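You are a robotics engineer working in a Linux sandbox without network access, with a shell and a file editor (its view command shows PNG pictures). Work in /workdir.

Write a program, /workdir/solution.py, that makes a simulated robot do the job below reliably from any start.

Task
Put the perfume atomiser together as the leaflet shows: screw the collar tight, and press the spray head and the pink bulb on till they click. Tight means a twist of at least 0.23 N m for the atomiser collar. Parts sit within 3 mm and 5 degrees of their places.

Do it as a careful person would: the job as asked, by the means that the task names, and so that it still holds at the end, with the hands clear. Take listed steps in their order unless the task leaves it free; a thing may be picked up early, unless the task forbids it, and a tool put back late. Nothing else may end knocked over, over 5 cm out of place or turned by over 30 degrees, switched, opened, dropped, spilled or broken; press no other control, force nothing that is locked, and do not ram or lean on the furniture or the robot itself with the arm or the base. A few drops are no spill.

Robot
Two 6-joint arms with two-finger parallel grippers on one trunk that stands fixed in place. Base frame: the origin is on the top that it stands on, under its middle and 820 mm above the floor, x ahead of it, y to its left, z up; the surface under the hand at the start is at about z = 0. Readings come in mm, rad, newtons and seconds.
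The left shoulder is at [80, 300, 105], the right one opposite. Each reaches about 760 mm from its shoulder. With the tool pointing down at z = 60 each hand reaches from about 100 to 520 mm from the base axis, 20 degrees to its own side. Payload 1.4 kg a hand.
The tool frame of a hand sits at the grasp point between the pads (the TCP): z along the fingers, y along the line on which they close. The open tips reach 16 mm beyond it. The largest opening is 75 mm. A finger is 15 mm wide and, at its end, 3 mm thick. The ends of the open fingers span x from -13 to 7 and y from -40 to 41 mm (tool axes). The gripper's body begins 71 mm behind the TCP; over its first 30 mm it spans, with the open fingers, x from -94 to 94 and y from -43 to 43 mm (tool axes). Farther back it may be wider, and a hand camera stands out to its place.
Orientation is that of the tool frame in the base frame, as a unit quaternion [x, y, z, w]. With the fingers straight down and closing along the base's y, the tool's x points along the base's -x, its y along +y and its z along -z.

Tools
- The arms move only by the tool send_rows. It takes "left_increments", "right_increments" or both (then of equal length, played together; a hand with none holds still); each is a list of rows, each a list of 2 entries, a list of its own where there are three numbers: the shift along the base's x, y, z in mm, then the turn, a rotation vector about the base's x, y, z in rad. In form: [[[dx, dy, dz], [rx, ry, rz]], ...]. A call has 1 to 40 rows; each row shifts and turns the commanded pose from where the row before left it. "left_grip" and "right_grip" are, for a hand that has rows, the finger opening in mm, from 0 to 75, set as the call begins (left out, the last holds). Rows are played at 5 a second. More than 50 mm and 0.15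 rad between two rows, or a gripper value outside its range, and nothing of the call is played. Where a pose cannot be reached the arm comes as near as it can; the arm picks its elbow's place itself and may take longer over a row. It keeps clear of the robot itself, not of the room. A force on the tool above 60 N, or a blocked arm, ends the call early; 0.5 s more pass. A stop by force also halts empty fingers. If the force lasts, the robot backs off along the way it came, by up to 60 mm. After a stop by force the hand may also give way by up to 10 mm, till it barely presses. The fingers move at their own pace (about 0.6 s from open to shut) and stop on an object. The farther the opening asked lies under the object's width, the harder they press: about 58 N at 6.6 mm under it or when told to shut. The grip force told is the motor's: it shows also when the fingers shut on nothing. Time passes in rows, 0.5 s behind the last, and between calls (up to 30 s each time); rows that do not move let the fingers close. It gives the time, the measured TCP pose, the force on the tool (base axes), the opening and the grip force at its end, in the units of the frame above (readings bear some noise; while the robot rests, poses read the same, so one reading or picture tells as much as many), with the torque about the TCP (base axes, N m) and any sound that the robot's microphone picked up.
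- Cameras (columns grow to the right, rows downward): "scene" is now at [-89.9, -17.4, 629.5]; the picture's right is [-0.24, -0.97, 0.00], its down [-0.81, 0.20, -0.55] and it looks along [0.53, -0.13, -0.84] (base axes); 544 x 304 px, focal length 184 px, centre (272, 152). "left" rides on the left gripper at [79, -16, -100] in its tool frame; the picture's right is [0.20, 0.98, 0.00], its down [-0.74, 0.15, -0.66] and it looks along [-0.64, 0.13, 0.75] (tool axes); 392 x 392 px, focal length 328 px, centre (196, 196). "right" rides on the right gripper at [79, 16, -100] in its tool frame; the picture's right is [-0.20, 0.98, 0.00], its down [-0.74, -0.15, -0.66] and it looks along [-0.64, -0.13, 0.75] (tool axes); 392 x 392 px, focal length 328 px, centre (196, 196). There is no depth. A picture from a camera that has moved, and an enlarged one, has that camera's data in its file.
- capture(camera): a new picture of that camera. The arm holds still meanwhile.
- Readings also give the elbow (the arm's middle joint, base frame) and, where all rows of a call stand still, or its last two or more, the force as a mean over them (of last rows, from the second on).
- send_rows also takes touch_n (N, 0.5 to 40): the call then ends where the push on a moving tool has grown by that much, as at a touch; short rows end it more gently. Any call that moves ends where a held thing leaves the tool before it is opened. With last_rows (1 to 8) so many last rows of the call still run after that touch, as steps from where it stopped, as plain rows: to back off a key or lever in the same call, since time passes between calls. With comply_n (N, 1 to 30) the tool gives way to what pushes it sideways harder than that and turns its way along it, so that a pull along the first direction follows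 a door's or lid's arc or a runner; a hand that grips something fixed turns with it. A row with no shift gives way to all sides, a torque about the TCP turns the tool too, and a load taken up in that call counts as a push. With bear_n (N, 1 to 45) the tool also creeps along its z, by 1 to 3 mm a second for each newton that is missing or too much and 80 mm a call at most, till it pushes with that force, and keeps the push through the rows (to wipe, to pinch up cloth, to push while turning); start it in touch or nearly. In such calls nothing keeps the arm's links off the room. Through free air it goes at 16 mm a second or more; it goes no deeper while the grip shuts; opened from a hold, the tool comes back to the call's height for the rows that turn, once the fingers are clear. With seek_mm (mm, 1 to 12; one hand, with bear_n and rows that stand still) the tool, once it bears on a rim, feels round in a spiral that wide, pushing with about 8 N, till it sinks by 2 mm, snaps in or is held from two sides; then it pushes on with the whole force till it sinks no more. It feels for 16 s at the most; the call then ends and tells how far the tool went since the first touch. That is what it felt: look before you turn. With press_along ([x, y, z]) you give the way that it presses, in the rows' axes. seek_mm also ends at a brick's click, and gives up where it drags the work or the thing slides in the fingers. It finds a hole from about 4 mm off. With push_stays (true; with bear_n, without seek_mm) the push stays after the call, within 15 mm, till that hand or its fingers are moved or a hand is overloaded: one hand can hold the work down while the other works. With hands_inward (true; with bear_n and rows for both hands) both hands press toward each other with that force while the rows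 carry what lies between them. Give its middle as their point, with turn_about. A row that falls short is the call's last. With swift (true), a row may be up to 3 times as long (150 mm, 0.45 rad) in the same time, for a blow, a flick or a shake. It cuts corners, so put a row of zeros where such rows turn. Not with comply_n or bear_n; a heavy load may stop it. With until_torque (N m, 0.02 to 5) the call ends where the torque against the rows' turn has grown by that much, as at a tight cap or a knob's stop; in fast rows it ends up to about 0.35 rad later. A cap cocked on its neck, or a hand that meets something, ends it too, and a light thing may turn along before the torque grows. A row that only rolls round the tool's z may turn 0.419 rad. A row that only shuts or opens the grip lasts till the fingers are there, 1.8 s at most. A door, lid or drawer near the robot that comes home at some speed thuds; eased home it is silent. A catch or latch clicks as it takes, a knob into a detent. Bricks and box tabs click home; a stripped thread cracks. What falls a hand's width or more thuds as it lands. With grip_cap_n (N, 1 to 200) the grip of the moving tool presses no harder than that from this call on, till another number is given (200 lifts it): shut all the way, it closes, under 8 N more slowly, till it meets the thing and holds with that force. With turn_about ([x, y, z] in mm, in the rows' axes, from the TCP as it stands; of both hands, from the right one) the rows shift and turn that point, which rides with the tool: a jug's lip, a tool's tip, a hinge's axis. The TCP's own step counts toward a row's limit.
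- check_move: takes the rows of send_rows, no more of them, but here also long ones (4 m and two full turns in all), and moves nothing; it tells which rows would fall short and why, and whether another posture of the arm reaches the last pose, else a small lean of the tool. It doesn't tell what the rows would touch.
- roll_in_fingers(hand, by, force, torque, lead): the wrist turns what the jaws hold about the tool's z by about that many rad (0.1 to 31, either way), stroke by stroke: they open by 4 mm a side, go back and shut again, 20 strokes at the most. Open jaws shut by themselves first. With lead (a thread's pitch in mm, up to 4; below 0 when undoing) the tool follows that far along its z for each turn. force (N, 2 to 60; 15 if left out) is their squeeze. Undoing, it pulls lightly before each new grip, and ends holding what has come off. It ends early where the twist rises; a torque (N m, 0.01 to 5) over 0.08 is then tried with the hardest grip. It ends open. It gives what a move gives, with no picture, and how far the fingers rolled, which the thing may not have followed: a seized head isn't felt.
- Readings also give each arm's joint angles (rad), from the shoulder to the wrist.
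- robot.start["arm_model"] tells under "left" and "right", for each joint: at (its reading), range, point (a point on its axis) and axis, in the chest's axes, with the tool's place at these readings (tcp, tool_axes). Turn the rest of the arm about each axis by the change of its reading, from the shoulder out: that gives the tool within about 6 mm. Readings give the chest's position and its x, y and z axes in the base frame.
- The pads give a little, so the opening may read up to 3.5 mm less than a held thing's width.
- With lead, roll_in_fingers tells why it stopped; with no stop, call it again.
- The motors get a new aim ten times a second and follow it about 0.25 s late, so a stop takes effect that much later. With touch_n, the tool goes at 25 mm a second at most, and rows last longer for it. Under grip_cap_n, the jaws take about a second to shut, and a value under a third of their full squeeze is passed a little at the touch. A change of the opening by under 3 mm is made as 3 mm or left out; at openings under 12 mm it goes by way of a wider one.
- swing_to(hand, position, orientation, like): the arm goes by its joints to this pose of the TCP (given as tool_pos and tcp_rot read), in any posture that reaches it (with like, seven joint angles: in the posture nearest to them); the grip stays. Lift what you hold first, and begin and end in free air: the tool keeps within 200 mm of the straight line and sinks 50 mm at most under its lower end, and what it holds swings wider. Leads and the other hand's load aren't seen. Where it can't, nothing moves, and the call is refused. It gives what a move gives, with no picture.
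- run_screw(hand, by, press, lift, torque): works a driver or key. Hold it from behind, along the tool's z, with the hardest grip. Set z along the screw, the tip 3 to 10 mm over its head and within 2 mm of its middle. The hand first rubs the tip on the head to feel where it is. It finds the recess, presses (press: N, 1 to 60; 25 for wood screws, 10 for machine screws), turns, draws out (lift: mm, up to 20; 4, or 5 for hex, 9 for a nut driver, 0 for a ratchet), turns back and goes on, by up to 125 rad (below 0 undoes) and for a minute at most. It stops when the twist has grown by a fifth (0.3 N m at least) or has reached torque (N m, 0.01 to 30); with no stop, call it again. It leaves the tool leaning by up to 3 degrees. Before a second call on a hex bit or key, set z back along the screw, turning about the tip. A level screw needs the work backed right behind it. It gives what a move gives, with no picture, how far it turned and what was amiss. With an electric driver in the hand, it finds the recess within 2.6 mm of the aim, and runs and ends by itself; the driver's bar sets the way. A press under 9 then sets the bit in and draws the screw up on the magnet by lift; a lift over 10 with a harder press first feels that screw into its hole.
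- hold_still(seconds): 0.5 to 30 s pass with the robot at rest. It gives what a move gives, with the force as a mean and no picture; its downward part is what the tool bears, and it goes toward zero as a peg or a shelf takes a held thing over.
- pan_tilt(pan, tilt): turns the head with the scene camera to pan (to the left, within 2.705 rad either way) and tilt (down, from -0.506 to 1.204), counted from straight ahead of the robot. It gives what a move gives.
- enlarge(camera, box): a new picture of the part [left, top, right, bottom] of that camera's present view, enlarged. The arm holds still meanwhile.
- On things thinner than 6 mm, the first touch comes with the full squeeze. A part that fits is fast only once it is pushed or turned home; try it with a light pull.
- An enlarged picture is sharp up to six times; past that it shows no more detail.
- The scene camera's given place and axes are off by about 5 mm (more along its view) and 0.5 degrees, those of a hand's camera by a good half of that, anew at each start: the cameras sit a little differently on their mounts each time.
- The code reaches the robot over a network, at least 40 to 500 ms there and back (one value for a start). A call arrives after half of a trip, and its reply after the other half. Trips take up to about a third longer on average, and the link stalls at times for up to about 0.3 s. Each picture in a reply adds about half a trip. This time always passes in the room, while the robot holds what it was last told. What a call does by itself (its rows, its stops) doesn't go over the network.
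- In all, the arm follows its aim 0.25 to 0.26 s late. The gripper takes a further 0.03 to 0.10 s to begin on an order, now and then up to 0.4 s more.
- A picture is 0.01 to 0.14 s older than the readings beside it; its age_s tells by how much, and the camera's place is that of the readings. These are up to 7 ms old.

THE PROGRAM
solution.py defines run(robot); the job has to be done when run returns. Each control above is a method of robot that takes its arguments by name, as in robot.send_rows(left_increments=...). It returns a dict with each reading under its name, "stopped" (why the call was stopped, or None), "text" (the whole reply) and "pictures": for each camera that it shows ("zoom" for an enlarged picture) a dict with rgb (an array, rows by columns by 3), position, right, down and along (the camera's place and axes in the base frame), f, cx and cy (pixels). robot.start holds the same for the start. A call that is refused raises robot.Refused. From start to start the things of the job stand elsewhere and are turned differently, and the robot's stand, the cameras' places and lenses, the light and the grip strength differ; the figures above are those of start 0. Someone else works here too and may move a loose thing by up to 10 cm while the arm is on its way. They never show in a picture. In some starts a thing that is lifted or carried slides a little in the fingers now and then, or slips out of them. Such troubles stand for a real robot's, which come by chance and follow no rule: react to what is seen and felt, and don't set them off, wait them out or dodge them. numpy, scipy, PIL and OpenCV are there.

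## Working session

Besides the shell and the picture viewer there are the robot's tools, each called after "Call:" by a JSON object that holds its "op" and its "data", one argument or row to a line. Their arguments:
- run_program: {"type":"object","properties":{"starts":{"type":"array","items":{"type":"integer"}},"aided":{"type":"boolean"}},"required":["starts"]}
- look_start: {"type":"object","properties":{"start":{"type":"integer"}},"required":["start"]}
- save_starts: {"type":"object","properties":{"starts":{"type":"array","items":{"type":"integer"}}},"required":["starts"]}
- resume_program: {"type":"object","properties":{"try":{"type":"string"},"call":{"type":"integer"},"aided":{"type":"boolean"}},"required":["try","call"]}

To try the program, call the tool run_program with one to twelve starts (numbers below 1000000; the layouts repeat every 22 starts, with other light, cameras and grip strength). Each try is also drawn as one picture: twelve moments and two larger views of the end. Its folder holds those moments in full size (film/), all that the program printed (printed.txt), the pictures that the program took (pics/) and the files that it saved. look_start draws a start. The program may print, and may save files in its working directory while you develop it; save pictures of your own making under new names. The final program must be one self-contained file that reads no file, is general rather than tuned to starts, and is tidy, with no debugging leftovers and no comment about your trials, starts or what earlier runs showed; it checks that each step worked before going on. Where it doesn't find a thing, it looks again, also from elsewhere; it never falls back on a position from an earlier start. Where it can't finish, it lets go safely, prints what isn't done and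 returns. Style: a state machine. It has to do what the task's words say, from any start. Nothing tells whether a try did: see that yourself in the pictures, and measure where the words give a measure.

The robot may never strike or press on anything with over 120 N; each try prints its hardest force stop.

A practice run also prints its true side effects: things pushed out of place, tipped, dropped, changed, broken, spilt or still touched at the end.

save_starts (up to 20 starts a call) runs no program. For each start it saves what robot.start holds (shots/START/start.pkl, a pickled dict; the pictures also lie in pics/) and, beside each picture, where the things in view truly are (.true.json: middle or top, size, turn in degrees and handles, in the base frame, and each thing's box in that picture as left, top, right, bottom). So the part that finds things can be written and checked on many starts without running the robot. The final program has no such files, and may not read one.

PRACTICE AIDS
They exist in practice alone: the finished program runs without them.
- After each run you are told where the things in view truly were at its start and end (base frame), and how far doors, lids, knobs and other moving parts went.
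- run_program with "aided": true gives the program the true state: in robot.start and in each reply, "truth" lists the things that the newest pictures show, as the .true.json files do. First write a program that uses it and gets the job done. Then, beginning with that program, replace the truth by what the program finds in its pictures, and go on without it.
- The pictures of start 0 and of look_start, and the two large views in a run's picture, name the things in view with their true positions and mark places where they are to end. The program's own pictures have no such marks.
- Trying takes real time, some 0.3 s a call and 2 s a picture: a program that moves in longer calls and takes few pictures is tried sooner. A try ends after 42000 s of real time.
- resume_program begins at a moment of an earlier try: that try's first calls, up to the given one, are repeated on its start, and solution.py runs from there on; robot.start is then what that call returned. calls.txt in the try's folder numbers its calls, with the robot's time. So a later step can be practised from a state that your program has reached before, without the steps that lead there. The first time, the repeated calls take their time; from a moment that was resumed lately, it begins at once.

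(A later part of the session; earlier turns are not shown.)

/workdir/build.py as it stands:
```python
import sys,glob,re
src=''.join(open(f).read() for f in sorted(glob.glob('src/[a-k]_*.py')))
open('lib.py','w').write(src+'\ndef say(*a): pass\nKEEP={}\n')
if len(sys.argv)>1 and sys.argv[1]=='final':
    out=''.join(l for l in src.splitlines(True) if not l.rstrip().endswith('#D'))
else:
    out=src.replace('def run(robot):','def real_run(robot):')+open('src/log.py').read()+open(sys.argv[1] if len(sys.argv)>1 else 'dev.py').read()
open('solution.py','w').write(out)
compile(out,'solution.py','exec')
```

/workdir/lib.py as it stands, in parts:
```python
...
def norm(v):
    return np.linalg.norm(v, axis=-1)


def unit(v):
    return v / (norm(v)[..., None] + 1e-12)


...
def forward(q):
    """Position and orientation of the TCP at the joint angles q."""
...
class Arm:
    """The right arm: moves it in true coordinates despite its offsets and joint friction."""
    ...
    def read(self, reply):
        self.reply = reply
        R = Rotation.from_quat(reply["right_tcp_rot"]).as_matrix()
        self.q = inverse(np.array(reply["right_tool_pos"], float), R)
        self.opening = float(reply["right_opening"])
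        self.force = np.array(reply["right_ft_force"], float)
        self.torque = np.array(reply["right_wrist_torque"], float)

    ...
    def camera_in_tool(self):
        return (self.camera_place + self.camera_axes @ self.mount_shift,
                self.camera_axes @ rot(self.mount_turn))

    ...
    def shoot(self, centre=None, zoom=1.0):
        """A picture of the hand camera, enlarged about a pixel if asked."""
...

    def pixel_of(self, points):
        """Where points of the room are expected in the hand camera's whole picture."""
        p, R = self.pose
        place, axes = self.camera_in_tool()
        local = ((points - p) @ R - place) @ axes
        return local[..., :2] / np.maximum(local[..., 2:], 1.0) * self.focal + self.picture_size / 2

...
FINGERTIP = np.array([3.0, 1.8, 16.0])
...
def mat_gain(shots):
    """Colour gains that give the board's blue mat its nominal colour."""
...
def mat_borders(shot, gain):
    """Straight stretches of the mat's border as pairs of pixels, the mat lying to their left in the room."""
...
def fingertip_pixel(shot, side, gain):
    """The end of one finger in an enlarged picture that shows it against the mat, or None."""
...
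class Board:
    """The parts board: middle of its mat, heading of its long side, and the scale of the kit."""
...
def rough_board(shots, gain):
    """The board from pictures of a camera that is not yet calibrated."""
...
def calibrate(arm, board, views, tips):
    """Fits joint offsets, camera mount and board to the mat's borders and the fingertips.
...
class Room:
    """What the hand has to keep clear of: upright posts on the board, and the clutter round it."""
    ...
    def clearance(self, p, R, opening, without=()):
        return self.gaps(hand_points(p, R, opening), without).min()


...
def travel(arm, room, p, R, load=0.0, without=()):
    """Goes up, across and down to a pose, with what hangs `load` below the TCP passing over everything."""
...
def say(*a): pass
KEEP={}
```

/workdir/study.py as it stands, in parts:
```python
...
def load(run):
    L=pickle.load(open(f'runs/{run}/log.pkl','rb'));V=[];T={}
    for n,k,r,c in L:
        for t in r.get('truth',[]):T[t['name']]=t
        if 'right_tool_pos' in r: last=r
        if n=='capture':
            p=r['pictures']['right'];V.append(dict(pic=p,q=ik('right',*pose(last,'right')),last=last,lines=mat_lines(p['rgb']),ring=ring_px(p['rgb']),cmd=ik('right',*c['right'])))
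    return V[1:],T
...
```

```bash
cd /workdir && cat src/c_shot.py src/d_board.py src/g_room.py src/log.py mont.py
```

```text
# ---------------------------------------------------------------- pictures

MAT_COLOUR = np.array([68.0, 92.0, 108.0], np.float32)
FINGER = np.array([[4, 0, 16], [-5, 0, 16], [4, 3, 16], [-5, 3, 16],
                   [6, 0, 0], [6, 5.5, 0], [-13, 0, 0], [-13, 5.5, 0],
                   [8, 0, -68], [8, 19, -48], [8, 21, -68], [-58, 0, -56], [-58, 21, -56]], float)
FINGERTIP = np.array([3.0, 1.8, 16.0])
RAIL = np.array([[x, y, z] for x in (-94, 9) for y in (-58, 58) for z in (-66, -90)], float)


def camera_as_read(picture):
    axes = np.array([picture["right"], picture["down"], picture["along"]], float).T
    return np.array(picture["position"], float), Rotation.from_matrix(axes).as_matrix()


def sample(image, pixels):
    """Bilinear values of an image at pixel coordinates of any shape."""
    flat = np.asarray(pixels, np.float32).reshape(-1, 2) - 0.5
    count = len(flat)
    grid = np.resize(flat, (max(1, -(-count // 1024)) * 1024, 2)).reshape(-1, 1024, 2)
    values = cv2.remap(image, grid, None, cv2.INTER_LINEAR, borderMode=cv2.BORDER_REPLICATE)
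    return values.reshape((-1,) + image.shape[2:])[:count].reshape(pixels.shape[:-1] + image.shape[2:])


def blur(image, sigma):
    return cv2.GaussianBlur(image, (0, 0), sigma)


def fill_hull(mask, pixels):
    cv2.fillConvexPoly(mask, cv2.convexHull(np.clip(pixels, -5000, 5000).astype(np.int32)), 1)


class Shot:
    """A picture of the hand camera with the true pose of the camera and of the tool."""

    def __init__(self, arm, picture):
        self.rgb = np.asarray(picture["rgb"], np.float32)
        self.f, self.centre = picture["f"], np.array([picture["cx"], picture["cy"]], float)
        self.size = np.array(self.rgb.shape[1::-1])
        self.q, self.opening = arm.q.copy(), arm.opening
        p, R = forward(self.q)
        place, axes = camera_as_read(picture)
        self.read_place, self.read_axes = R.T @ (place - p), R.T @ axes
        self.locate(arm.offsets, arm.mount_shift, arm.mount_turn)

    def locate(self, offsets, mount_shift, mount_turn):
        self.tcp, self.tool = forward(self.q + offsets)
        self.place = self.tcp + self.tool @ (self.read_place + self.read_axes @ mount_shift)
        self.axes = self.tool @ self.read_axes @ rot(mount_turn)
        self.cache = {}

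    def project(self, points):
        local = (points - self.place) @ self.axes
        return local[..., :2] / np.maximum(local[..., 2:], 1.0) * self.f + self.centre

    def rays(self, pixels):
        flat = (np.asarray(pixels, float) - self.centre) / self.f
        return unit(np.concatenate([flat, np.ones_like(flat[..., :1])], -1)) @ self.axes.T

    def on_level(self, pixels, z):
        """Where the rays through pixels meet the level z."""
        rays = self.rays(pixels)
        return self.place + rays * (z - self.place[2]) / np.minimum(rays[..., 2:], -1e-3)

    def from_tool(self, points):
        return self.tcp + points @ self.tool.T

    def finger(self, side, points=FINGER):
        """Points of one finger in the room."""
        return self.from_tool((points + [0, self.opening / 2, 0]) * [1, side, 1])

    def pixels_per_mm(self, point):
        return self.f / norm(point - self.place)

    def hand_mask(self):
        """The pixels that the gripper covers."""
        if "hand" not in self.cache:
            mask = np.zeros(self.rgb.shape[:2], np.uint8)
            for side in (-1, 1):
                fill_hull(mask, self.project(self.finger(side, FINGER[:8])))
                fill_hull(mask, self.project(self.finger(side, FINGER[4:])))
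            fill_hull(mask, self.project(self.from_tool(RAIL)))
            self.cache["hand"] = cv2.dilate(mask, np.ones((2 * int(self.f / 250) + 3,) * 2, np.uint8))
        return self.cache["hand"]


# ------------------------------------------------------ board and calibration

MAT_HALF = np.array([186.0, 91.0])
BOARD_HALF, BOARD_THICK = np.array([190.0, 95.0]), 8.0


def mat_gain(shots):
    """Colour gains that give the board's blue mat its nominal colour."""
    pixels = np.vstack([blur(s.rgb, 2)[::3, ::3][s.hand_mask()[::3, ::3] == 0] for s in shots]) + 3
    red, green, blue = pixels.T
    pixels = pixels[(red < 150) & (green > 45) & (blue > 0.8 * green) & (green > 0.85 * red)]
    if len(pixels) < 500:
        raise Trouble("the parts board is not in view")
    cold = np.log(pixels[:, 1] * pixels[:, 2] / pixels[:, 0] ** 2)
    return (MAT_COLOUR / np.median(pixels[cold > np.percentile(cold, 70) - 0.2], 0)).astype(np.float32)


def mat_mask(shot, gain):
    """The pixels that have the mat's colour."""
    if "mat" not in shot.cache:
        red, green, blue = cv2.split(blur(shot.rgb * gain, 0.9) + 3)
        mask = (blue > 1.22 * red) & (blue > 0.95 * green) & (green > 1.08 * red) & (green < 215)
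        shot.cache["mat"] = cv2.morphologyEx(mask.astype(np.uint8), cv2.MORPH_OPEN, np.ones((3, 3)))
    return shot.cache["mat"]


def mat_borders(shot, gain):
    """Straight stretches of the mat's border as pairs of pixels, the mat lying to their left in the room."""
    mask = mat_mask(shot, gain) & (1 - shot.hand_mask())
    contours = cv2.findContours(mask, cv2.RETR_EXTERNAL, cv2.CHAIN_APPROX_NONE)[0]
    largest = max([cv2.contourArea(c) for c in contours], default=0)
    if largest < 3000:
        return []
    whole = np.vstack([c[:, 0] for c in contours if cv2.contourArea(c) > 0.15 * largest]) + 0.5
    soft = blur(mask.astype(np.float32), 2.5)
    normals = -unit(sample(cv2.merge([cv2.Sobel(soft, -1, 1, 0), cv2.Sobel(soft, -1, 0, 1)]), whole))
    image = blur(shot.rgb * gain, 0.8)
    beyond = sample(image, whole + 3.5 * normals)
    keep = ((beyond[:, 0] > 1.4 * beyond[:, 2]) & (sample(shot.hand_mask(), whole + 3.5 * normals) == 0)
            & (whole.min(1) > 4) & ((shot.size - whole).min(1) > 4))
    points, normals = whole[keep], normals[keep]
    steps = np.arange(-3, 4.6, 0.25)
    warmth = sample(image[..., 0] - image[..., 2], points[:, None] + steps[:, None] * normals[:, None])
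    rise = np.clip(np.diff(warmth, axis=1), 0, None) ** 3
    points = points + normals * (rise @ (steps[1:] - 0.125) / (rise.sum(1) + 1e-9))[:, None]
    borders = []
    while len(points) > 30:
        best = np.zeros(len(points), bool)
        for i in range(0, len(points), 6):
            middle, normal = points[i], normals[i]
            for band in (2.5, 1.5, 0.8):
                on = (np.abs((points - middle) @ normal) < band) & (normals @ normal > 0.9)
                if on.sum() < 10:
                    break
                middle = points[on].mean(0)
                across = np.linalg.svd(points[on] - middle, full_matrices=False)[2][1]
                normal = across * np.sign(across @ normal)
            if on.sum() > best.sum():
                best, line = on, (middle, normal)
        if best.sum() < 32:
            break
        middle, normal = line
        along = np.array([normal[1], -normal[0]])
        ends = np.percentile((points[best] - middle) @ along, [8, 92])
        if ((whole - middle) @ normal).max() < 4:
            borders.append(middle + ends[:, None] * along)
        points, normals = points[~best], normals[~best]
    return borders


def fingertip_pixel(shot, side, gain):
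    """The end of one finger in an enlarged picture that shows it against the mat, or None."""
    expected = shot.project(shot.finger(side, FINGERTIP))
    image = blur(shot.rgb * gain, 1.5) + 3
    cold = np.log(image[..., 2] / image[..., 0])
    mat = mat_mask(shot, gain) > 0
    core = cv2.erode(shot.hand_mask(), np.ones((41, 41), np.uint8)) > 0
    if mat.mean() < 0.2 or not core.any():
        return None
    dark = cold < (np.median(cold[mat]) + np.median(cold[core])) / 2
    labels = cv2.connectedComponents(cv2.morphologyEx(dark.astype(np.uint8), cv2.MORPH_OPEN, np.ones((3, 3))))[1]
    rows, columns = np.nonzero(labels == np.bincount(labels[core], minlength=2)[1:].argmax() + 1)
    if not len(rows):
        return None
    scale = shot.pixels_per_mm(shot.tcp)
    cap = rows <= rows.min() + 0.5 * scale
    found = np.array([columns[cap].mean() + 0.5, rows.min()])
    width = np.ptp(columns[rows <= rows.min() + 3 * scale]) / scale
    return found if norm(found - expected) < 9 * scale and 2.5 < width < 8 else None


class Board:
    """The parts board: middle of its mat, heading of its long side, and the scale of the kit."""

    def __init__(self, middle, yaw, scale):
        self.middle, self.yaw, self.scale = np.asarray(middle, float), yaw, scale

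    def point(self, u, v, z=0.0):
        return self.middle + self.scale * rot_z(self.yaw) @ [u, v, z]

    def local(self, points):
        return (points - self.middle) @ rot_z(self.yaw) / self.scale

    def corners(self):
        return np.array([self.point(*(MAT_HALF * s)) for s in ((1, -1), (1, 1), (-1, 1), (-1, -1))])

    def side_of(self, shot, border):
        """Index of the corner at which the side that a border belongs to begins, and their angle."""
        a, b = shot.on_level(border, self.middle[2])
        quarters = (heading(b - a) - self.yaw) / (np.pi / 2) - 1
        return int(np.round(quarters)) % 4, abs(quarters - np.round(quarters)) * np.pi / 2


def rough_board(shots, gain):
    """The board from pictures of a camera that is not yet calibrated."""
    pieces = [s.on_level(b, 0.0) for s in shots for b in mat_borders(s, gain)]
    pieces = np.array([p for p in pieces if norm(p[:, :2] - SHOULDER[:2]).max() < 750]).reshape(-1, 2, 3)
    if len(pieces) < 3:
        raise Trouble("the parts board is not in view")
    spans = pieces[:, 1] - pieces[:, 0]
    lengths, headings = norm(spans), np.arctan2(spans[:, 1], spans[:, 0])
    yaw = np.angle(lengths @ np.exp(4j * headings)) / 4 - np.pi / 2
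    quarters = (headings - yaw) / (np.pi / 2) - 1
    sides = np.where(np.abs(quarters - np.round(quarters)) < 0.2, np.round(quarters) % 4, -1)
    local = pieces.mean(1) @ rot_z(yaw)
    middle = np.zeros(3)
    for axis in (0, 1):
        guesses = [np.median(local[sides == side, axis]) - sign * MAT_HALF[axis]
                   for side, sign in ((axis, 1), (axis + 2, -1)) if (sides == side).any()]
        if not guesses or np.ptp(guesses) > 120:
            raise Trouble("the parts board is not wholly in view")
        middle[axis] = np.mean(guesses)
    return Board(rot_z(yaw) @ middle, yaw, 1.0)


def calibrate(arm, board, views, tips):
    """Fits joint offsets, camera mount and board to the mat's borders and the fingertips.

    views holds (shot, borders), tips holds (shot, side, pixel). Returns the board and the misfit in pixels.
    """
    shots = [view[0] for view in views] + [tip[0] for tip in tips]
    lines = [(shot, border, board.side_of(shot, border)) for shot, borders in views for border in borders]
    lines = [(shot, border, side) for shot, border, (side, angle) in lines if angle < 0.25]
    if len({side for _, _, side in lines}) < 4:
        raise Trouble("not all sides of the parts board were seen")
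    spread = np.r_[0.003, [0.02] * 2, [0.045] * 3, [2.5] * 3, [0.005] * 3, 100, 100, 15, 0.3, 0.06]
    prior = np.r_[np.zeros(12), board.middle[:2], 0.0, board.yaw, 1.0]

    def misfit(x):
        values = prior + x * spread
        for shot in shots:
            shot.locate(values[:6], values[6:9], values[9:12])
        corners = Board(values[12:15], values[15], values[16]).corners()
        errors = []
        for shot, border, side in lines:
            plane = unit(np.cross(corners[side] - shot.place, corners[(side + 1) % 4] - shot.place))
            errors.extend(shot.rays(border) @ plane * arm.focal)
        for shot, side, pixel in tips:
            errors.extend(2 * (shot.project(shot.finger(side, FINGERTIP)) - pixel) * arm.focal / shot.f)
        return np.array(errors)

    x = np.zeros(len(prior))
    for knee in (8.0, 2.0, 0.8):
        def cost(x):
            errors = misfit(x)
            return np.r_[np.sign(errors) * knee * np.sqrt(np.log1p((errors / knee) ** 2)) / 0.7, x]
        x = least_squares(cost, x, max_nfev=15, diff_step=None).x
    errors = misfit(x)
    values = prior + x * spread
    arm.offsets, arm.mount_shift, arm.mount_turn = values[:6], values[6:9], values[9:12]
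    return Board(values[12:15], values[15], values[16]), float(np.percentile(np.abs(errors), 75))


# ------------------------------------------------------------ room and paths

def strew(corners, spacing=7.0):
    """Points along all connections between the given corners."""
    runs = [a + (b - a) * np.linspace(0, 1, int(norm(b - a) / spacing) + 2)[:, None]
            for i, a in enumerate(corners) for b in corners[:i]]
    return np.unique(np.round(np.vstack(runs) / 3), axis=0) * 3


FINGER_POINTS = np.vstack([FINGER, strew(FINGER[:8]), strew(FINGER[[4, 5, 6, 7, 9, 10, 11, 12]], 12)])
BODY_POINTS = np.vstack([
    strew(RAIL[RAIL[:, 2] > -70], 14), RAIL,
    strew(np.array([[x, y, z] for x in (60, 98) for y in (-3, 35) for z in (-80, -118)], float), 14)])


def hand_points(p, R, opening):
    finger = FINGER_POINTS + [0, opening / 2, 0]
    return p + np.vstack([finger, finger * [1, -1, 1], BODY_POINTS]) @ R.T


class Room:
    """What the hand has to keep clear of: upright posts on the board, and the clutter round it."""

    CLUTTER_TOP = 120.0
    FIXED = [(SHOULDER[:2], 92.0, 260.0), (np.zeros(2), 80.0, 700.0)]

    def __init__(self):
        self.board = None
        self.posts = {}

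    def gaps(self, points, without=()):
        """Distance of each point to the nearest obstacle."""
        x, y, z = points.T
        if "flacon" not in self.posts:
            gap = z - self.CLUTTER_TOP
        else:
            u, v, _ = self.board.local(points).T
            beyond = np.maximum(v - BOARD_HALF[1] - 32, np.abs(u) - BOARD_HALF[0] - 95) * self.board.scale
            gap = np.maximum(-beyond, z - self.CLUTTER_TOP)
        posts = [post for name, post in self.posts.items() if name not in without] + self.FIXED
        for middle, radius, top in posts:
            gap = np.minimum(gap, np.maximum(np.hypot(x - middle[0], y - middle[1]) - radius, z - top))
        return gap

    def clearance(self, p, R, opening, without=()):
        return self.gaps(hand_points(p, R, opening), without).min()


def nearest_reachable(arm, p, R, margin=0.05):
    """Joint angles for a pose, with the fingers swung outward as far as the wrist's stop demands."""
    axis = rot_z(outward(p))[:, 1]
    for tilt in np.arange(0, 0.9, 0.03):
        q = arm.joints_for(p, rot(-axis * tilt) @ R)
        if not q[3] > JOINT_HIGH[3] - margin:
            break
    return q


def travel(arm, room, p, R, load=0.0, without=()):
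    """Goes up, across and down to a pose, with what hangs `load` below the TCP passing over everything."""
    p0, R0 = arm.aimed_pose
    goal = arm.joints_for(p, R)
    if joint_margin(goal) < 0:
        raise Trouble("a pose is out of reach")
    hanging = np.array([[x, y, -load] for x, y in ((0, 0), (14, 0), (-14, 0), (0, 14), (0, -14))])

    def upright(a, b, frame):
        count = int(np.ceil(norm(b - a) / 22))
        return [nearest_reachable(arm, a + (b - a) * (i + 1) / count, frame) for i in range(count)]

    def is_free(q):
        at, frame = forward(q + arm.offsets)
        points = np.vstack([hand_points(at, frame, arm.opening), at + hanging])
        return joint_margin(q) > 0 and room.gaps(points, without).min() > 10

    for height in np.arange(min(p0[2], p[2]), 330, 12.0):
        rise = upright(p0, np.r_[p0[:2], max(height, p0[2])], R0)
        sink = upright(p, np.r_[p[:2], max(height, p[2])], R)[::-1] + [goal]
        top = (rise or [arm.aim])[-1]
        if np.isnan(top).any() or np.isnan(sink[0]).any():
            break
        across = arm.arc(top, sink[0])
        if all(is_free(q) for q in across[len(across) > 1:-1] + across[:1]):
            path = [arm.aim]
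            for q in rise + across + sink[1:]:
                path += arm.arc(path[-1], q)
            return arm.run(path[1:])
    raise Trouble("no free way for the hand")


def viewing_pose(arm, target, R, distance, row=0.0):
    """TCP position from which the camera sees a point at a distance, `row` rad below the picture's middle."""
    place, axes = arm.camera_in_tool()
    return target - R @ (place + distance * axes @ [0, np.sin(row), np.cos(row)])


import pickle, traceback
np.set_printoptions(precision=2, suppress=True, linewidth=170)
class Rec:
    def __init__(s, robot):
        s._r = robot; s.start = robot.start; s.Refused = robot.Refused; s.log = [('start', {}, robot.start)]
    def __getattr__(s, name):
        f = getattr(s._r, name)
        def g(**k):
            r = f(**k); s.log.append((name, k, r)); return r
        return g
LOG = []; KEEP = {}; REC = []
def say(*a):
    LOG.append('[%d] ' % (len(REC[0].log) - 1) + ' '.join(('%.2f' % x if isinstance(x, (float, np.floating)) else str(x)) for x in a))
def run(robot):
    rec = Rec(robot); REC.append(rec)
    try: dev(rec)
    except BaseException:
        say(traceback.format_exc()); print(traceback.format_exc()[-600:])
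    pickle.dump((rec.log, KEEP), open('log.pkl', 'wb'))
    open('say.txt', 'w').write('\n'.join(LOG) + '\n')
import sys,cv2,numpy as np
def mont(files,out,cols,scale=1.0,labels=None):
    ims=[]
    for k,f in enumerate(files):
        im=cv2.imread(f) if isinstance(f,str) else f.copy()
        if scale!=1: im=cv2.resize(im,None,fx=scale,fy=scale,interpolation=cv2.INTER_CUBIC if scale>1 else cv2.INTER_AREA)
        l=labels[k] if labels else (f[-30:] if isinstance(f,str) else str(k))
        cv2.putText(im,l,(3,14),0,0.45,(0,0,0),3);cv2.putText(im,l,(3,14),0,0.45,(0,255,255),1)
        ims.append(im)
    h=max(i.shape[0] for i in ims);w=max(i.shape[1] for i in ims)
    rows=(len(ims)+cols-1)//cols
    M=np.zeros((rows*h,cols*w,3),np.uint8)
    for k,im in enumerate(ims):
        r,c=divmod(k,cols);M[r*h:r*h+im.shape[0],c*w:c*w+im.shape[1]]=im
    cv2.imwrite(out,M)
if __name__=='__main__':
    mont(sys.argv[4:],sys.argv[1],int(sys.argv[2]),float(sys.argv[3]))
```

```bash
cd /workdir && ls runs/007_start1/pics | head -40; ls v | head -50; cat runs/007_start1/calls.txt | head -20
```

```text
000_left.json
000_left.png
000_right.json
000_right.png
000_scene.json
000_scene.png
006_zoom.json
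006_zoom.png
010_zoom.json
010_zoom.png
015_zoom.json
015_zoom.png
020_zoom.json
020_zoom.png
025_zoom.json
025_zoom.png
030_zoom.json
030_zoom.png
035_zoom.json
035_zoom.png
040_zoom.json
040_zoom.png
045_zoom.json
045_zoom.png
049_zoom.json
049_zoom.png
054_zoom.json
054_zoom.png
059_zoom.json
059_zoom.png
064_left.json
064_left.png
a.png
1 1.3 s swing_to
2 2.2 s send_rows
3 4.5 s send_rows
4 5.8 s send_rows
5 6.0 s enlarge
6 7.3 s send_rows
7 9.0 s send_rows
8 10.1 s send_rows
9 10.3 s enlarge
10 11.5 s send_rows
11 13.2 s send_rows
12 14.4 s send_rows
13 14.6 s enlarge
14 16.0 s send_rows
15 17.7 s send_rows
16 18.8 s send_rows
17 18.9 s enlarge
18 20.1 s send_rows
19 22.0 s send_rows
20 23.7 s send_rows
```

View /workdir/start0/pics/000_scene.png

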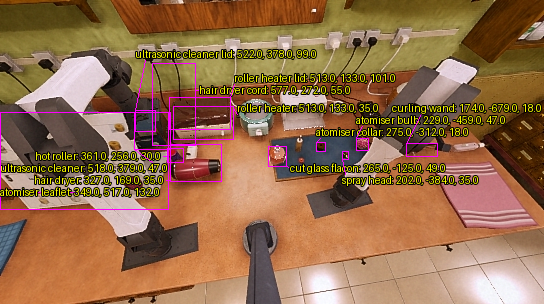

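```bash
cd /workdir && python3 mont.py v/a.png 4 1 runs/007_start1/pics/0[0-5]*_zoom.png && python3 -c "
import cv2;print(cv2.imread('v/a.png').shape)"
```

```text
(1176, 1568, 3)
```

View /workdir/v/a.png

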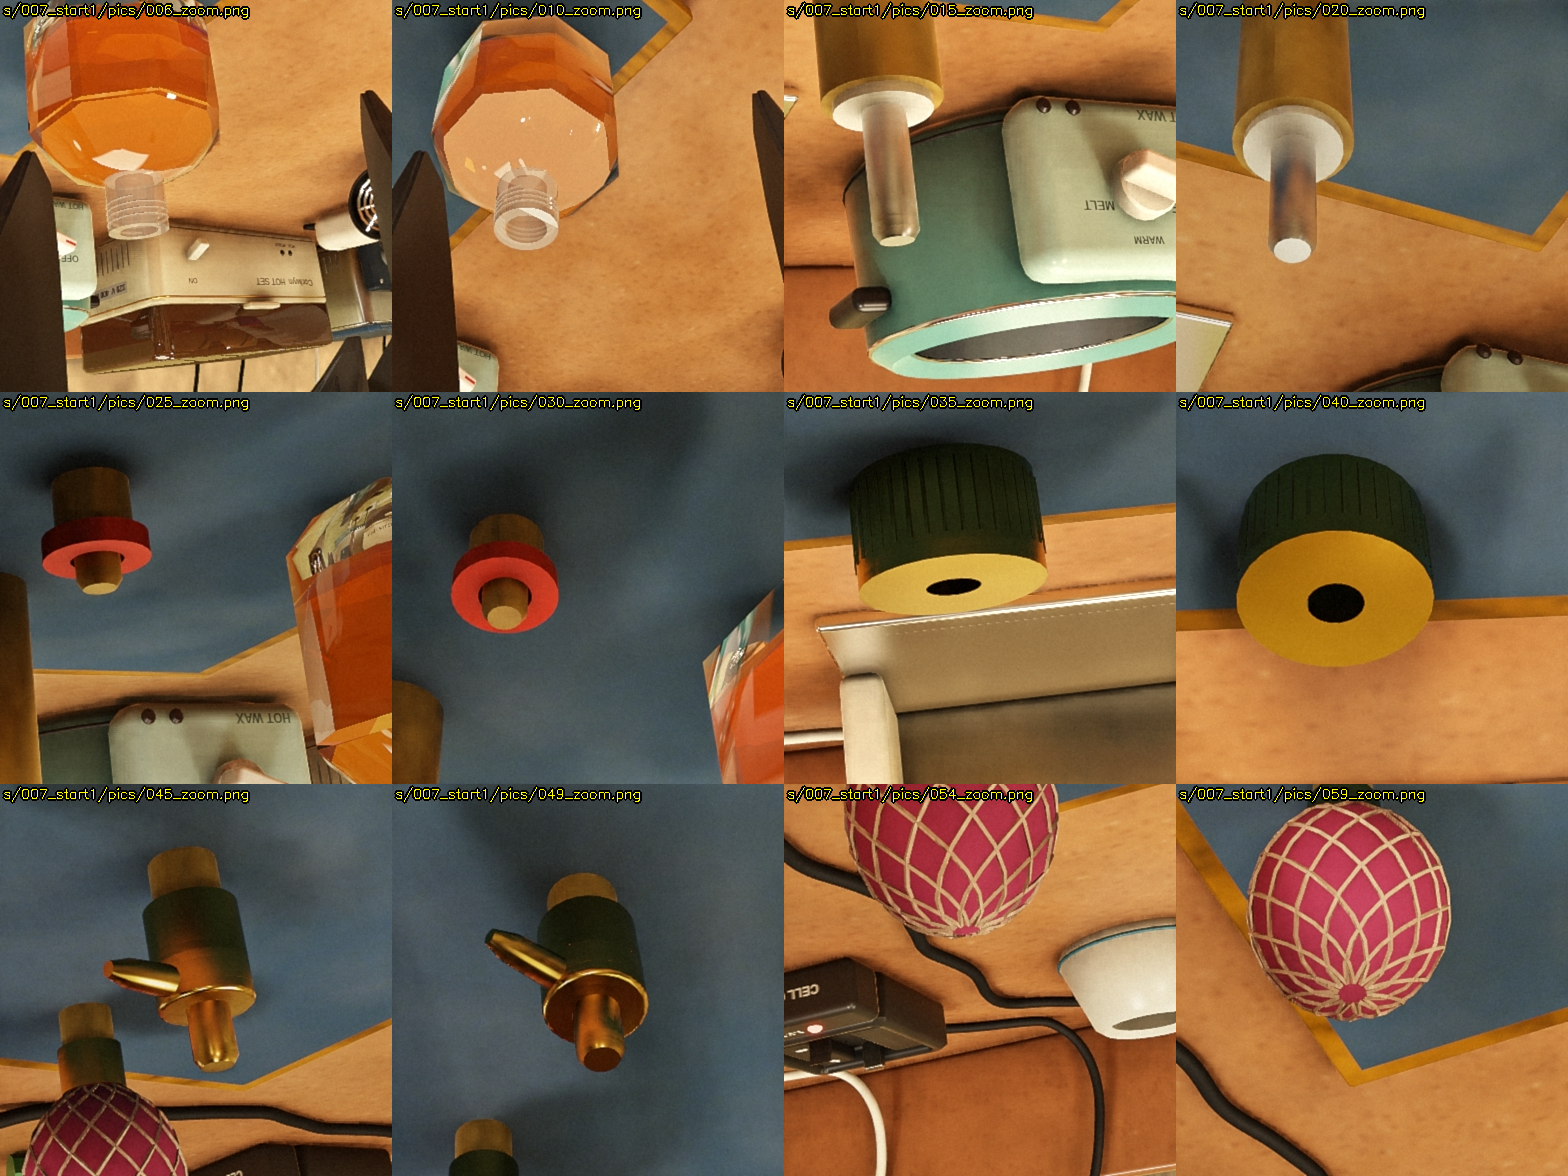

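```bash
cd /workdir && python3 - <<'E'
import pickle,json,glob,numpy as np
for s in range(22):
    st=pickle.load(open(f'shots/{s}/start.pkl','rb'))
    T={}
    for f in glob.glob(f'shots/{s}/pics/*.true.json'):
        d=json.load(open(f))
        d=d if isinstance(d,list) else d.get('things',d)
        for t in d: T[t['name']]=t
    g=lambda n:(T[n].get('centre'),T[n].get('yaw')) if n in T else None
    print(s,np.round(st['left_tool_pos']),np.round(st['right_tool_pos']),g('atomiser parts board'),g('cut glass flacon'),g('atomiser collar'))
E
```

```text
0 [397. 299. 133.] [ 158. -539.  127.] None ([265.0, -125.0, 49.0], 137.0) ([275.0, -312.0, 18.0], 102.0)
1 [398. 294. 121.] [ 398. -295.  127.] ([306.0, -210.0, 27.0], -90.0) ([269.0, -51.0, 39.0], -136.0) ([374.0, -251.0, 10.0], -177.0)
2 [398. 293. 130.] [ 398. -294.  122.] ([331.0, -214.0, 30.0], -80.0) ([343.0, -34.0, 43.0], 150.0) ([254.0, -235.0, 12.0], 2.0)
3 [398. 295. 114.] [ 398. -294.  121.] ([304.0, -244.0, 33.0], -97.0) ([288.0, -25.0, 41.0], -153.0) ([227.0, -268.0, 16.0], 90.0)
4 [401. 295. 126.] [ 398. -294.  122.] ([346.0, -116.0, 36.0], -76.0) ([291.0, -146.0, 49.0], -153.0) ([370.0, 58.0, 17.0], -150.0)
5 [398. 294. 114.] [ 398. -294.  121.] ([302.0, -160.0, 24.0], -97.0) ([285.0, -150.0, 35.0], -9.0) ([352.0, 22.0, 5.0], -142.0)
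6 [397. 295. 150.] [ 398. -294.  122.] None ([258.0, -47.0, 36.0], 38.0) ([385.0, -44.0, 7.0], 59.0)
7 [421. 288. 120.] [ 398. -296.  122.] None ([270.0, -40.0, 40.0], 62.0) ([393.0, 37.0, 10.0], 165.0)
8 [398. 294. 129.] [ 397. -295.  131.] ([357.0, -173.0, 28.0], -76.0) ([361.0, 12.0, 40.0], 168.0) ([292.0, -213.0, 10.0], -161.0)
9 [397. 293. 133.] [ 398. -294.  122.] None ([324.0, -30.0, 46.0], 177.0) None
10 [403. 294. 119.] [ 398. -294.  122.] ([334.0, -157.0, 28.0], -81.0) ([361.0, 15.0, 40.0], -122.0) ([360.0, -129.0, 12.0], -165.0)
11 [398. 294. 114.] [ 398. -295.  122.] None ([231.0, -71.0, 37.0], -153.0) ([365.0, -21.0, 8.0], -54.0)
12 [398. 294. 114.] [ 397. -295.  122.] None ([296.0, -175.0, 40.0], 99.0) ([231.0, -139.0, 10.0], 177.0)
13 [397. 293. 114.] [ 398. -295.  121.] None ([362.0, -81.0, 38.0], 64.0) ([323.0, -184.0, 8.0], -88.0)
14 [400. 294. 125.] [ 398. -294.  122.] ([328.0, -121.0, 25.0], -75.0) ([383.0, -100.0, 36.0], 161.0) ([370.0, -187.0, 9.0], -75.0)
15 [398. 294. 113.] [ 398. -295.  121.] ([307.0, -111.0, 25.0], -84.0) ([331.0, -90.0, 37.0], -155.0) ([369.0, 15.0, 8.0], 165.0)
16 [236. 461. 115.] [ 398. -295.  121.] ([260.0, -337.0, 28.0], -100.0) ([333.0, -180.0, 40.0], 163.0) ([339.0, -349.0, 11.0], -41.0)
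17 [398. 297. 113.] [ 398. -294.  121.] ([257.0, -258.0, 28.0], -98.0) ([280.0, -99.0, 39.0], 1.0) ([270.0, -336.0, 12.0], -98.0)
18 [398. 294. 133.] [ 398. -294.  122.] ([304.0, -219.0, 29.0], -83.0) ([329.0, -49.0, 41.0], -94.0) ([252.0, -85.0, 12.0], 137.0)
19 [397. 293. 133.] [ 398. -295.  121.] None ([310.0, -28.0, 47.0], -97.0) ([386.0, -121.0, 17.0], -64.0)
20 [398. 294. 113.] [ 398. -295.  122.] ([302.0, -216.0, 27.0], -96.0) ([316.0, -45.0, 39.0], -112.0) ([353.0, -256.0, 10.0], 111.0)
21 [397. 293. 114.] [ 398. -294.  122.] None ([345.0, -168.0, 40.0], 93.0) ([226.0, -69.0, 12.0], -58.0)
```

```bash
cd /workdir && python3 - <<'E'
import re
s=open('src/b_arm.py').read()
s=s.replace('''    def pixel_of(self, points):
        """Where points of the room are expected in the hand camera's whole picture."""
        p, R = self.pose
''','''    def pixel_of(self, points, pose=None):
        """Where points of the room are expected in the hand camera's whole picture."""
        p, R = pose or self.pose
''')
open('src/b_arm.py','w').write(s)
E
cat > src/h_survey.py <<'E'


# ------------------------------------------------------------------ survey

SURVEY = np.array([[-0.4, -0.25, 1.75, 1.45, 1.3, 1.8], [-0.05, -0.65, 1.7, 1.4, 1.3, 1.85],
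                   [0.4, -0.55, 1.65, 1.45, 1.0, 1.8], [0.4, -0.45, 1.65, 1.35, 1.05, 1.65],
                   [0.35, -0.4, 1.85, 1.35, 0.8, 1.85], [-0.3, -0.2, 1.55, 1.45, 1.5, 1.85]])
POSTURE_LOW = np.array([-0.9, -0.7, 1.2, 0.7, 1.15, -1.7])
POSTURE_HIGH = np.array([1.3, 0.5, 2.3, 1.5, 2.0, 1.7])


def free_postures(arm, room, count=4000):
    """Joint angles, spread over the work space, at which the hand is clear of everything."""
    postures = np.random.default_rng(0).uniform(POSTURE_LOW, POSTURE_HIGH, (count, 6))
    poses = [forward(q + arm.offsets) for q in postures]
    return [(q, pose) for q, pose in zip(postures, poses)
            if 150 < pose[0][2] < 240 and room.clearance(*pose, 75.0) > 18]


def in_clear_view(arm, points, pose):
    """Which points show in the part of the picture that the fingers leave free."""
    u, v = (arm.pixel_of(points, pose) / arm.picture_size).T
    return (np.abs(u - 0.5) < 0.46) & (v > 0.04) & (v < 0.56)


def border_postures(arm, board, candidates, count):
    """Postures as unlike each other as can be that show a corner of the mat, every corner in turn."""
    corners = board.corners()
    showing = []
    for i, corner in enumerate(corners):
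        arms = corner + 70 * unit(corners[[i - 1, (i + 1) % 4]] - corner)
        showing.append([q for q, pose in candidates if in_clear_view(arm, np.vstack([corner, arms]), pose).all()])
    chosen = []
    for postures in [np.array(found) for found in showing if found] * count:
        taken = np.array(chosen + list(SURVEY[:3]))
        chosen.append(postures[norm((postures[:, None] - taken) * [0.5, 1, 1, 2, 2, 1]).min(1).argmax()])
    return sorted(chosen[:count], key=lambda q: -q[5])


def fingertip_posture(arm, board, candidates, side):
    """A posture in which one open finger shows against the bare middle of the mat."""
    place = arm.camera_in_tool()[0]
    sight = (FINGERTIP + [0, 37.5, 0]) * [1, side, 1] - place

    def background(pose):
        p, R = pose
        origin, ray = p + R @ place, R @ sight
        return origin + ray * (board.middle[2] - origin[2]) / min(ray[2], -1.0)

    return sorted(candidates, key=lambda c: norm(background(c[1]) - board.middle) + 12 * norm(c[0] - arm.q))
E
cat > dev.py <<'E'
def dev(robot):
    arm = Arm(robot); room = Room()
    shots = []
    for q in SURVEY:
        travel(arm, room, *forward(q))
        shots.append(arm.shoot())
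        if len(shots) >= 3:
            try:
                gain = mat_gain(shots); board = rough_board(shots, gain); break
            except Trouble as e:
                say('rough', e)
    say('rough', board.middle, np.degrees(board.yaw), gain)
    cands = free_postures(arm, room)
    for q in border_postures(arm, board, cands, 8):
        try:
            travel(arm, room, *forward(q))
        except Trouble as e:
            say('skip', q, e); continue
        shots.append(arm.shoot())
    views = [(s, mat_borders(s, gain)) for s in shots]
    say('borders', [len(v[1]) for v in views])
    board, misfit = calibrate(arm, board, views, [])
    say('cal1', board.middle, np.degrees(board.yaw), board.scale, misfit, arm.offsets * 1e3, arm.mount_shift, arm.mount_turn * 1e3)
    tips = []
    for side in (1, -1):
        for q, pose in fingertip_posture(arm, board, cands, side)[:4]:
            travel(arm, room, *forward(q + arm.offsets))
            p, R = arm.pose
            tip = p + R @ ((FINGERTIP + [0, arm.opening / 2, 0]) * [1, side, 1])
            s = arm.shoot(arm.pixel_of(tip), 5)
            px = fingertip_pixel(s, side, gain)
            say('tip', side, px)
            if px is not None:
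                tips.append((s, side, px)); break
    board, misfit = calibrate(arm, board, views, tips)
    say('cal2', board.middle, np.degrees(board.yaw), board.scale, misfit, arm.offsets * 1e3, arm.mount_shift, arm.mount_turn * 1e3)
    KEEP['cal'] = (arm.offsets, arm.mount_shift, arm.mount_turn, board.middle, board.yaw, board.scale, gain)
    say('t', arm.reply['t'])
E
python3 build.py && python3 - <<'E'
import lib,pickle,numpy as np,time
from lib import *
class R: start=pickle.load(open('shots/1/start.pkl','rb'))
arm=Arm(R);room=Room()
t=time.time();c=free_postures(arm,room);print(len(c),time.time()-t)
for mid in [(306,-210,0),(260,-337,0),(346,-116,0),(300,-20,0)]:
    b=Board(mid,-np.pi/2,1)
    qs=border_postures(arm,b,c,8);print(np.round(qs,2))
E
```

```text
569 0.14088106155395508
[[ 1.21  0.22  1.33  1.39  1.89  1.56]
 [ 0.94 -0.55  2.16  0.75  1.54  0.78]
 [-0.25 -0.32  1.92  1.37  1.35  0.55]
 [ 0.07 -0.21  1.85  1.25  1.92  0.31]
 [ 0.6  -0.23  1.73  1.25  1.2  -0.5 ]
 [-0.53 -0.57  2.14  0.93  1.58 -1.31]
 [ 0.28 -0.46  1.97  1.45  1.36 -1.54]
 [-0.14 -0.04  1.78  1.33  1.88 -1.7 ]]
[[ 1.21  0.22  1.33  1.39  1.89  1.56]
 [-0.13 -0.63  2.19  0.81  1.79  1.45]
 [ 1.02 -0.35  1.98  1.4   1.42  0.87]
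 [-0.88 -0.01  1.57  1.5   1.42  0.61]
 [ 0.07 -0.21  1.85  1.25  1.92  0.31]
 [-0.22 -0.54  2.02  1.19  1.2  -1.01]
 [ 0.28 -0.46  1.97  1.45  1.36 -1.54]
 [-0.74 -0.16  1.89  1.34  1.81 -1.57]]
[[ 0.59 -0.18  1.68  1.34  1.92  1.63]
 [ 1.18 -0.1   1.72  0.73  1.97  1.32]
 [ 1.1  -0.19  1.82  0.91  1.4   0.29]
 [-0.34  0.18  1.47  1.49  1.15 -0.07]
 [ 1.24  0.2   1.33  1.45  1.87 -0.19]
 [ 0.26 -0.32  1.95  1.33  1.9  -1.49]
 [-0.65 -0.36  1.7   1.49  1.16 -1.65]
 [ 0.38  0.01  1.63  0.74  1.28 -1.67]]
[[ 1.01  0.31  1.36  0.97  1.26  1.21]
 [ 0.94 -0.55  2.16  0.75  1.54  0.78]
 [ 1.04 -0.29  1.86  1.3   1.93  0.62]
 [ 0.23  0.24  1.26  1.49  1.27  0.54]
 [ 0.82 -0.03  1.61  1.02  1.16 -0.39]
 [ 1.21 -0.36  1.94  0.76  1.77 -1.03]
 [ 0.89 -0.22  1.83  1.36  1.96 -1.54]
 [ 0.01 -0.57  2.08  1.22  1.32 -1.57]]
```

Call:
{"op": "run_program", "data": {
  "starts": [1,16,4],
  "aided": true
}}

```text
start 1: the program ran to its end; ended at 62 s after 30 calls; force stops 0; side effects: none; picture: runs/011_start1/film.png
truly, at the start (base frame, mm): cut glass flacon middle [269.0, -51.0, 39.0], turned -136.0 degrees; atomiser collar middle [374.0, -251.0, 10.0], turned -177.0 degrees; atomiser bulb middle [300.0, -358.0, 38.0], turned -90.0 degrees; hair dryer switch middle [365.0, 291.0, 40.0], turned to -0.0 degrees (shut 0.0, open 50.0); hot roller middle [372.0, 348.0, 22.0], turned 90.0 degrees; hair dryer middle [348.0, 258.0, 28.0], turned -90.0 degrees; roller heater lid middle [537.0, 244.0, 94.0], turned to -0.0 degrees (shut 0.0, open 95.0); nail lamp button middle [561.0, -246.0, 101.0], slid to -0.0 (shut 0.0, open 3.0); roller heater switch middle [468.0, 169.0, 21.0], turned to -0.0 degrees (shut 0.0, open 50.0); atomiser parts board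 middle [306.0, -210.0, 27.0], turned -90.0 degrees; roller heater middle [538.0, 244.0, 27.0], turned -90.0 degrees; cleaner start button middle [445.0, 439.0, 17.0], slid to -0.0 (shut 0.0, open 3.0); nail lamp middle [541.0, -191.0, 45.0], turned -90.0 degrees; curling wand cord middle [557.0, -417.0, 41.0]; toothbrush charger middle [567.0, -371.0, 9.0], turned -90.0 degrees; hair dryer cord middle [584.0, 391.0, 48.0]
truly, at the end (base frame, mm): cut glass flacon middle [269.0, -51.0, 39.0], turned -136.0 degrees; dip tube middle [332.0, -125.0, 46.0], turned -90.0 degrees; sealing ring middle [277.0, -125.0, 12.0], turned -90.0 degrees; atomiser collar middle [374.0, -251.0, 10.0], turned -177.0 degrees; atomiser bulb middle [300.0, -358.0, 38.0], turned -90.0 degrees; hair dryer switch middle [365.0, 291.0, 40.0], turned to -0.0 degrees (shut 0.0, open 50.0); hot roller middle [372.0, 348.0, 22.0], turned 90.0 degrees; hair dryer middle [348.0, 258.0, 28.0], turned -90.0 degrees; roller heater lid middle [537.0, 244.0, 94.0], turned to -0.0 degrees (shut 0.0, open 95.0); roller heater switch middle [468.0, 169.0, 21.0], turned to -0.0 degrees (shut 0.0, open 50.0); roller heater middle [538.0, 244.0, 27.0], turned -90.0 degrees; cleaner start button middle [445.0, 439.0, 17.0], slid to -0.0 (shut 0.0, open 3.0); hair dryer cord middle [584.0, 391.0, 48.0]; ultrasonic cleaner lid middle [517.0, 489.0, 92.0], turned to -0.0 degrees (shut 0.0, open 100.0); atomiser parts board middle [306.0, -210.0, 27.0], turned -90.0 degrees; ultrasonic cleaner middle [512.0, 489.0, 40.0], turned -90.0 degrees
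truly, parts that move: hair dryer switch turns from 0 (shut) to 50 (open) degrees: -0 at the start, -0 to -0 on the way, -0 at the end; roller heater lid turns from 0 (shut) to 95 (open) degrees: -0 at the start, -0 to -0 on the way, -0 at the end; nail lamp button slides from 0 (shut) to 3 (open) mm: -0 at the start, -0 to -0 on the way, -0 at the end; roller heater switch turns from 0 (shut) to 50 (open) degrees: -0 at the start, -0 to -0 on the way, -0 at the end; cleaner start button slides from 0 (shut) to 3 (open) mm: -0 at the start, -0 to -0 on the way, -0 at the end; ultrasonic cleaner lid turns from 0 (shut) to 100 (open) degrees: -0 at the start, -0 to -0 on the way, -0 at the end; curling wand switch turns from 0 (shut) to 50 (open) degrees: -0 at the start, -0 to -0 on the way, -0 at the end; wax heat dial turns from 0 (shut) to 140 (open) degrees: 0 at the start, 0 to 0 on the way, 0 at the end

start 16: the program ran to its end; ended at 68 s after 28 calls; force stops 0; side effects: none; picture: runs/011_start16/film.png
truly, at the start (base frame, mm): cut glass flacon middle [333.0, -180.0, 40.0], turned 163.0 degrees; atomiser collar middle [339.0, -349.0, 11.0], turned -41.0 degrees; atomiser bulb middle [228.0, -481.0, 39.0], turned -100.0 degrees; nail lamp middle [472.0, -345.0, 46.0], turned -100.0 degrees; atomiser leaflet middle [417.0, 488.0, 126.0], turned -101.0 degrees; atomiser parts board middle [260.0, -337.0, 28.0], turned -100.0 degrees; wax heat dial middle [414.0, -121.0, 33.0], turned to 0.0 degrees (shut 0.0, open 140.0); wax warmer middle [501.0, -137.0, 31.0], turned -101.0 degrees; nail lamp cord middle [603.0, -290.0, 74.0]; curling wand cord middle [445.0, -571.0, 42.0]; toothbrush charger plug middle [579.0, -497.0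, 253.0], turned -100.0 degrees; hot roller middle [408.0, 216.0, 23.0], turned 80.0 degrees; wax warmer cord middle [640.0, -91.0, 76.0]; cleaner start button middle [497.0, 291.0, 18.0], slid to -0.0 (shut 0.0, open 3.0); hair dryer middle [368.0, 131.0, 29.0], turned -100.0 degrees; wax warmer plug middle [652.0, -104.0, 253.0], turned -100.0 degrees
truly, at the end (base frame, mm): cut glass flacon middle [333.0, -180.0, 40.0], turned 163.0 degrees; dip tube middle [300.0, -258.0, 47.0], turned -100.0 degrees; sealing ring middle [246.0, -248.0, 13.0], turned -100.0 degrees; atomiser collar middle [339.0, -349.0, 11.0], turned -41.0 degrees; atomiser bulb middle [228.0, -481.0, 39.0], turned -100.0 degrees; atomiser leaflet middle [417.0, 488.0, 126.0], turned -101.0 degrees; wax heat dial middle [414.0, -121.0, 33.0], turned to 0.0 degrees (shut 0.0, open 140.0); atomiser parts board middle [260.0, -337.0, 28.0], turned -100.0 degrees; wax warmer middle [501.0, -137.0, 31.0], turned -101.0 degrees; nail lamp middle [472.0, -345.0, 46.0], turned -100.0 degrees; hot roller middle [408.0, 216.0, 23.0], turned 80.0 degrees; cleaner start button middle [497.0, 291.0, 18.0], slid to -0.0 (shut 0.0, open 3.0); hair dryer middle [368.0, 131.0, 29.0], turned -100.0 degrees; nail lamp cord middle [603.0, -290.0, 74.0]; ultrasonic cleaner lid middle [577.0, 327.0, 92.0], turned to -0.0 degrees (shut 0.0, open 100.0); ultrasonic cleaner middle [573.0, 327.0, 41.0], turned -100.0 degrees
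truly, parts that move: wax heat dial turns from 0 (shut) to 140 (open) degrees: 0 at the start, 0 to 0 on the way, 0 at the end; cleaner start button slides from 0 (shut) to 3 (open) mm: -0 at the start, -0 to -0 on the way, -0 at the end; ultrasonic cleaner lid turns from 0 (shut) to 100 (open) degrees: -0 at the start, -0 to -0 on the way, -0 at the end; hair dryer switch turns from 0 (shut) to 50 (open) degrees: -0 at the start, -0 to -0 on the way, -0 at the end; roller heater switch turns from 0 (shut) to 50 (open) degrees: -0 at the start, -0 to -0 on the way, -0 at the end; curling wand switch turns from 0 (shut) to 50 (open) degrees: -0 at the start, -0 to -0 on the way, -0 at the end; roller heater lid turns from 0 (shut) to 95 (open) degrees: -0 at the start, -0 to -0 on the way, -0 at the end; sprung minus contact slides from 0 (shut) to 4 (open) mm: -0 at the start, -0 to -0 on the way, -0 at the end

start 4: the program ran to its end; ended at 57 s after 27 calls; force stops 0; side effects: none; picture: runs/011_start4/film.png
truly, at the start (base frame, mm): cut glass flacon middle [291.0, -146.0, 49.0], turned -153.0 degrees; atomiser collar middle [370.0, 58.0, 17.0], turned -150.0 degrees; atomiser bulb middle [379.0, -271.0, 47.0], turned -76.0 degrees; roller heater switch middle [422.0, 276.0, 27.0], turned to -0.0 degrees (shut 0.0, open 50.0); roller heater lid middle [476.0, 363.0, 100.0], turned to -0.0 degrees (shut 0.0, open 95.0); roller heater middle [477.0, 363.0, 34.0], turned -79.0 degrees; rechargeable cell middle [476.0, -397.0, 7.0], turned -59.0 degrees; hair dryer middle [288.0, 342.0, 34.0], turned -79.0 degrees; hot roller middle [295.0, 435.0, 29.0], turned 101.0 degrees; curling wand middle [396.0, -513.0, 17.0], turned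 -79.0 degrees; wax warmer middle [510.0, 140.0, 36.0], turned -79.0 degrees; atomiser parts board middle [346.0, -116.0, 36.0], turned -76.0 degrees; curling wand cord middle [616.0, -284.0, 48.0]; wax warmer cord middle [623.0, 234.0, 82.0]; sprung minus contact middle [600.0, -383.0, 23.0], slid to -0.0 (shut 0.0, open 4.0); roller heater cord middle [578.0, 458.0, 80.0]
truly, at the end (base frame, mm): cut glass flacon middle [291.0, -146.0, 49.0], turned -153.0 degrees; dip tube middle [350.0, -22.0, 56.0], turned -76.0 degrees; sealing ring middle [293.0, -36.0, 20.0], turned -76.0 degrees; atomiser collar middle [370.0, 58.0, 17.0], turned -150.0 degrees; atomiser bulb middle [379.0, -271.0, 47.0], turned -76.0 degrees; roller heater switch middle [422.0, 276.0, 27.0], turned to -0.0 degrees (shut 0.0, open 50.0); roller heater lid middle [476.0, 363.0, 100.0], turned to -0.0 degrees (shut 0.0, open 95.0); roller heater middle [477.0, 363.0, 34.0], turned -79.0 degrees; hair dryer middle [288.0, 342.0, 34.0], turned -79.0 degrees; wax heat dial middle [423.0, 123.0, 39.0], turned to 0.0 degrees (shut 0.0, open 140.0); hot roller middle [295.0, 435.0, 29.0], turned 101.0 degrees; wax warmer middle [510.0, 140.0, 36.0], turned -79.0 degrees; atomiser parts board middle [346.0, -116.0, 36.0], turned -76.0 degrees; wax warmer cord middle [623.0, 234.0, 82.0]; roller heater cord middle [578.0, 458.0, 80.0]; hair dryer cord middle [496.0, 515.0, 54.0]
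truly, parts that move: roller heater switch turns from 0 (shut) to 50 (open) degrees: -0 at the start, -0 to -0 on the way, -0 at the end; roller heater lid turns from 0 (shut) to 95 (open) degrees: -0 at the start, -0 to -0 on the way, -0 at the end; sprung minus contact slides from 0 (shut) to 4 (open) mm: -0 at the start, -0 to -0 on the way, -0 at the end; curling wand switch turns from 0 (shut) to 50 (open) degrees: -0 at the start, -0 to -0 on the way, -0 at the end; wax heat dial turns from 0 (shut) to 140 (open) degrees: 0 at the start, 0 to 0 on the way, 0 at the end; hair dryer switch turns from 0 (shut) to 50 (open) degrees: -0 at the start, -0 to -0 on the way, -0 at the end
```

```bash
cd /workdir && for s in 1 16 4; do cat runs/011_start$s/say.txt; done; python3 mont.py v/a.png 5 0.75 $(ls runs/011_start16/pics/*.png | grep -v 000_)
```

```text
[6] rough [ 276.31 -223.21    0.  ] -92.24 [0.69 0.79 0.88]
[22] borders [3, 3, 3, 3, 2, 0, 0, 2, 2, 3, 2]
[22] cal1 [ 327.62 -203.03   -4.04] -89.64 1.00 0.90 [ -0.01  11.18 -15.01 -78.43 -48.05 -45.83] [ 0.87 -0.55 -4.71] [ 2.36  0.59 -1.07]
[24] tip 1 None
[26] tip 1 [229.49 170.  ]
[28] tip -1 None
[30] tip -1 [170.27 187.  ]
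[30] cal2 [ 319.66 -201.45   -1.84] -89.14 0.97 1.37 [ -0.     7.98  -2.18 -70.   -60.62 -57.72] [-0.28 -0.09  2.16] [-1.33  2.8   6.48]
[30] t 62.10
[6] rough [ 275.85 -341.13    0.  ] -102.49 [0.82 0.87 1.01]
[23] borders [4, 3, 3, 2, 1, 2, 2, 2, 3, 3, 3]
[23] cal1 [ 241.65 -336.49    3.92] -99.97 0.98 0.90 [ -0.    -7.07   1.78  79.35 -14.03 -37.85] [-0.44  2.21 -7.46] [-6.02 -0.9  -1.35]
[25] tip 1 [210.09 168.  ]
[28] tip -1 [172.92 182.  ]
[28] cal2 [ 240.09 -336.29    5.36] -99.96 0.98 1.10 [  0.   -11.51   8.23  79.52 -13.97 -39.36] [-1.47  3.55 -6.21] [-4.58  1.84  1.07]
[28] t 67.50
[6] rough [ 338.41 -133.76    0.  ] -75.36 [0.89 1.03 1.22]
[12] skip [ 1.04 -0.29  1.86  1.3   1.93  0.62] no free way for the hand
[20] borders [2, 3, 1, 3, 3, 3, 2, 3, 3, 3]
[20] cal1 [ 351.95 -109.89    7.25] -75.53 1.06 0.76 [ -0.   -11.56  13.5  -38.23 -29.1   11.42] [-3.07  1.76 -6.06] [ 2.92 -0.38  1.73]
[22] tip 1 None
[25] tip 1 [216.17 182.  ]
[27] tip -1 [166.79 193.  ]
[27] cal2 [ 351.68 -110.69    8.83] -75.59 1.06 0.98 [  0.   -23.09  19.88 -38.24 -29.26   6.83] [-4.67  1.68 -2.31] [3.84 1.79 7.66]
[27] t 57.00
```

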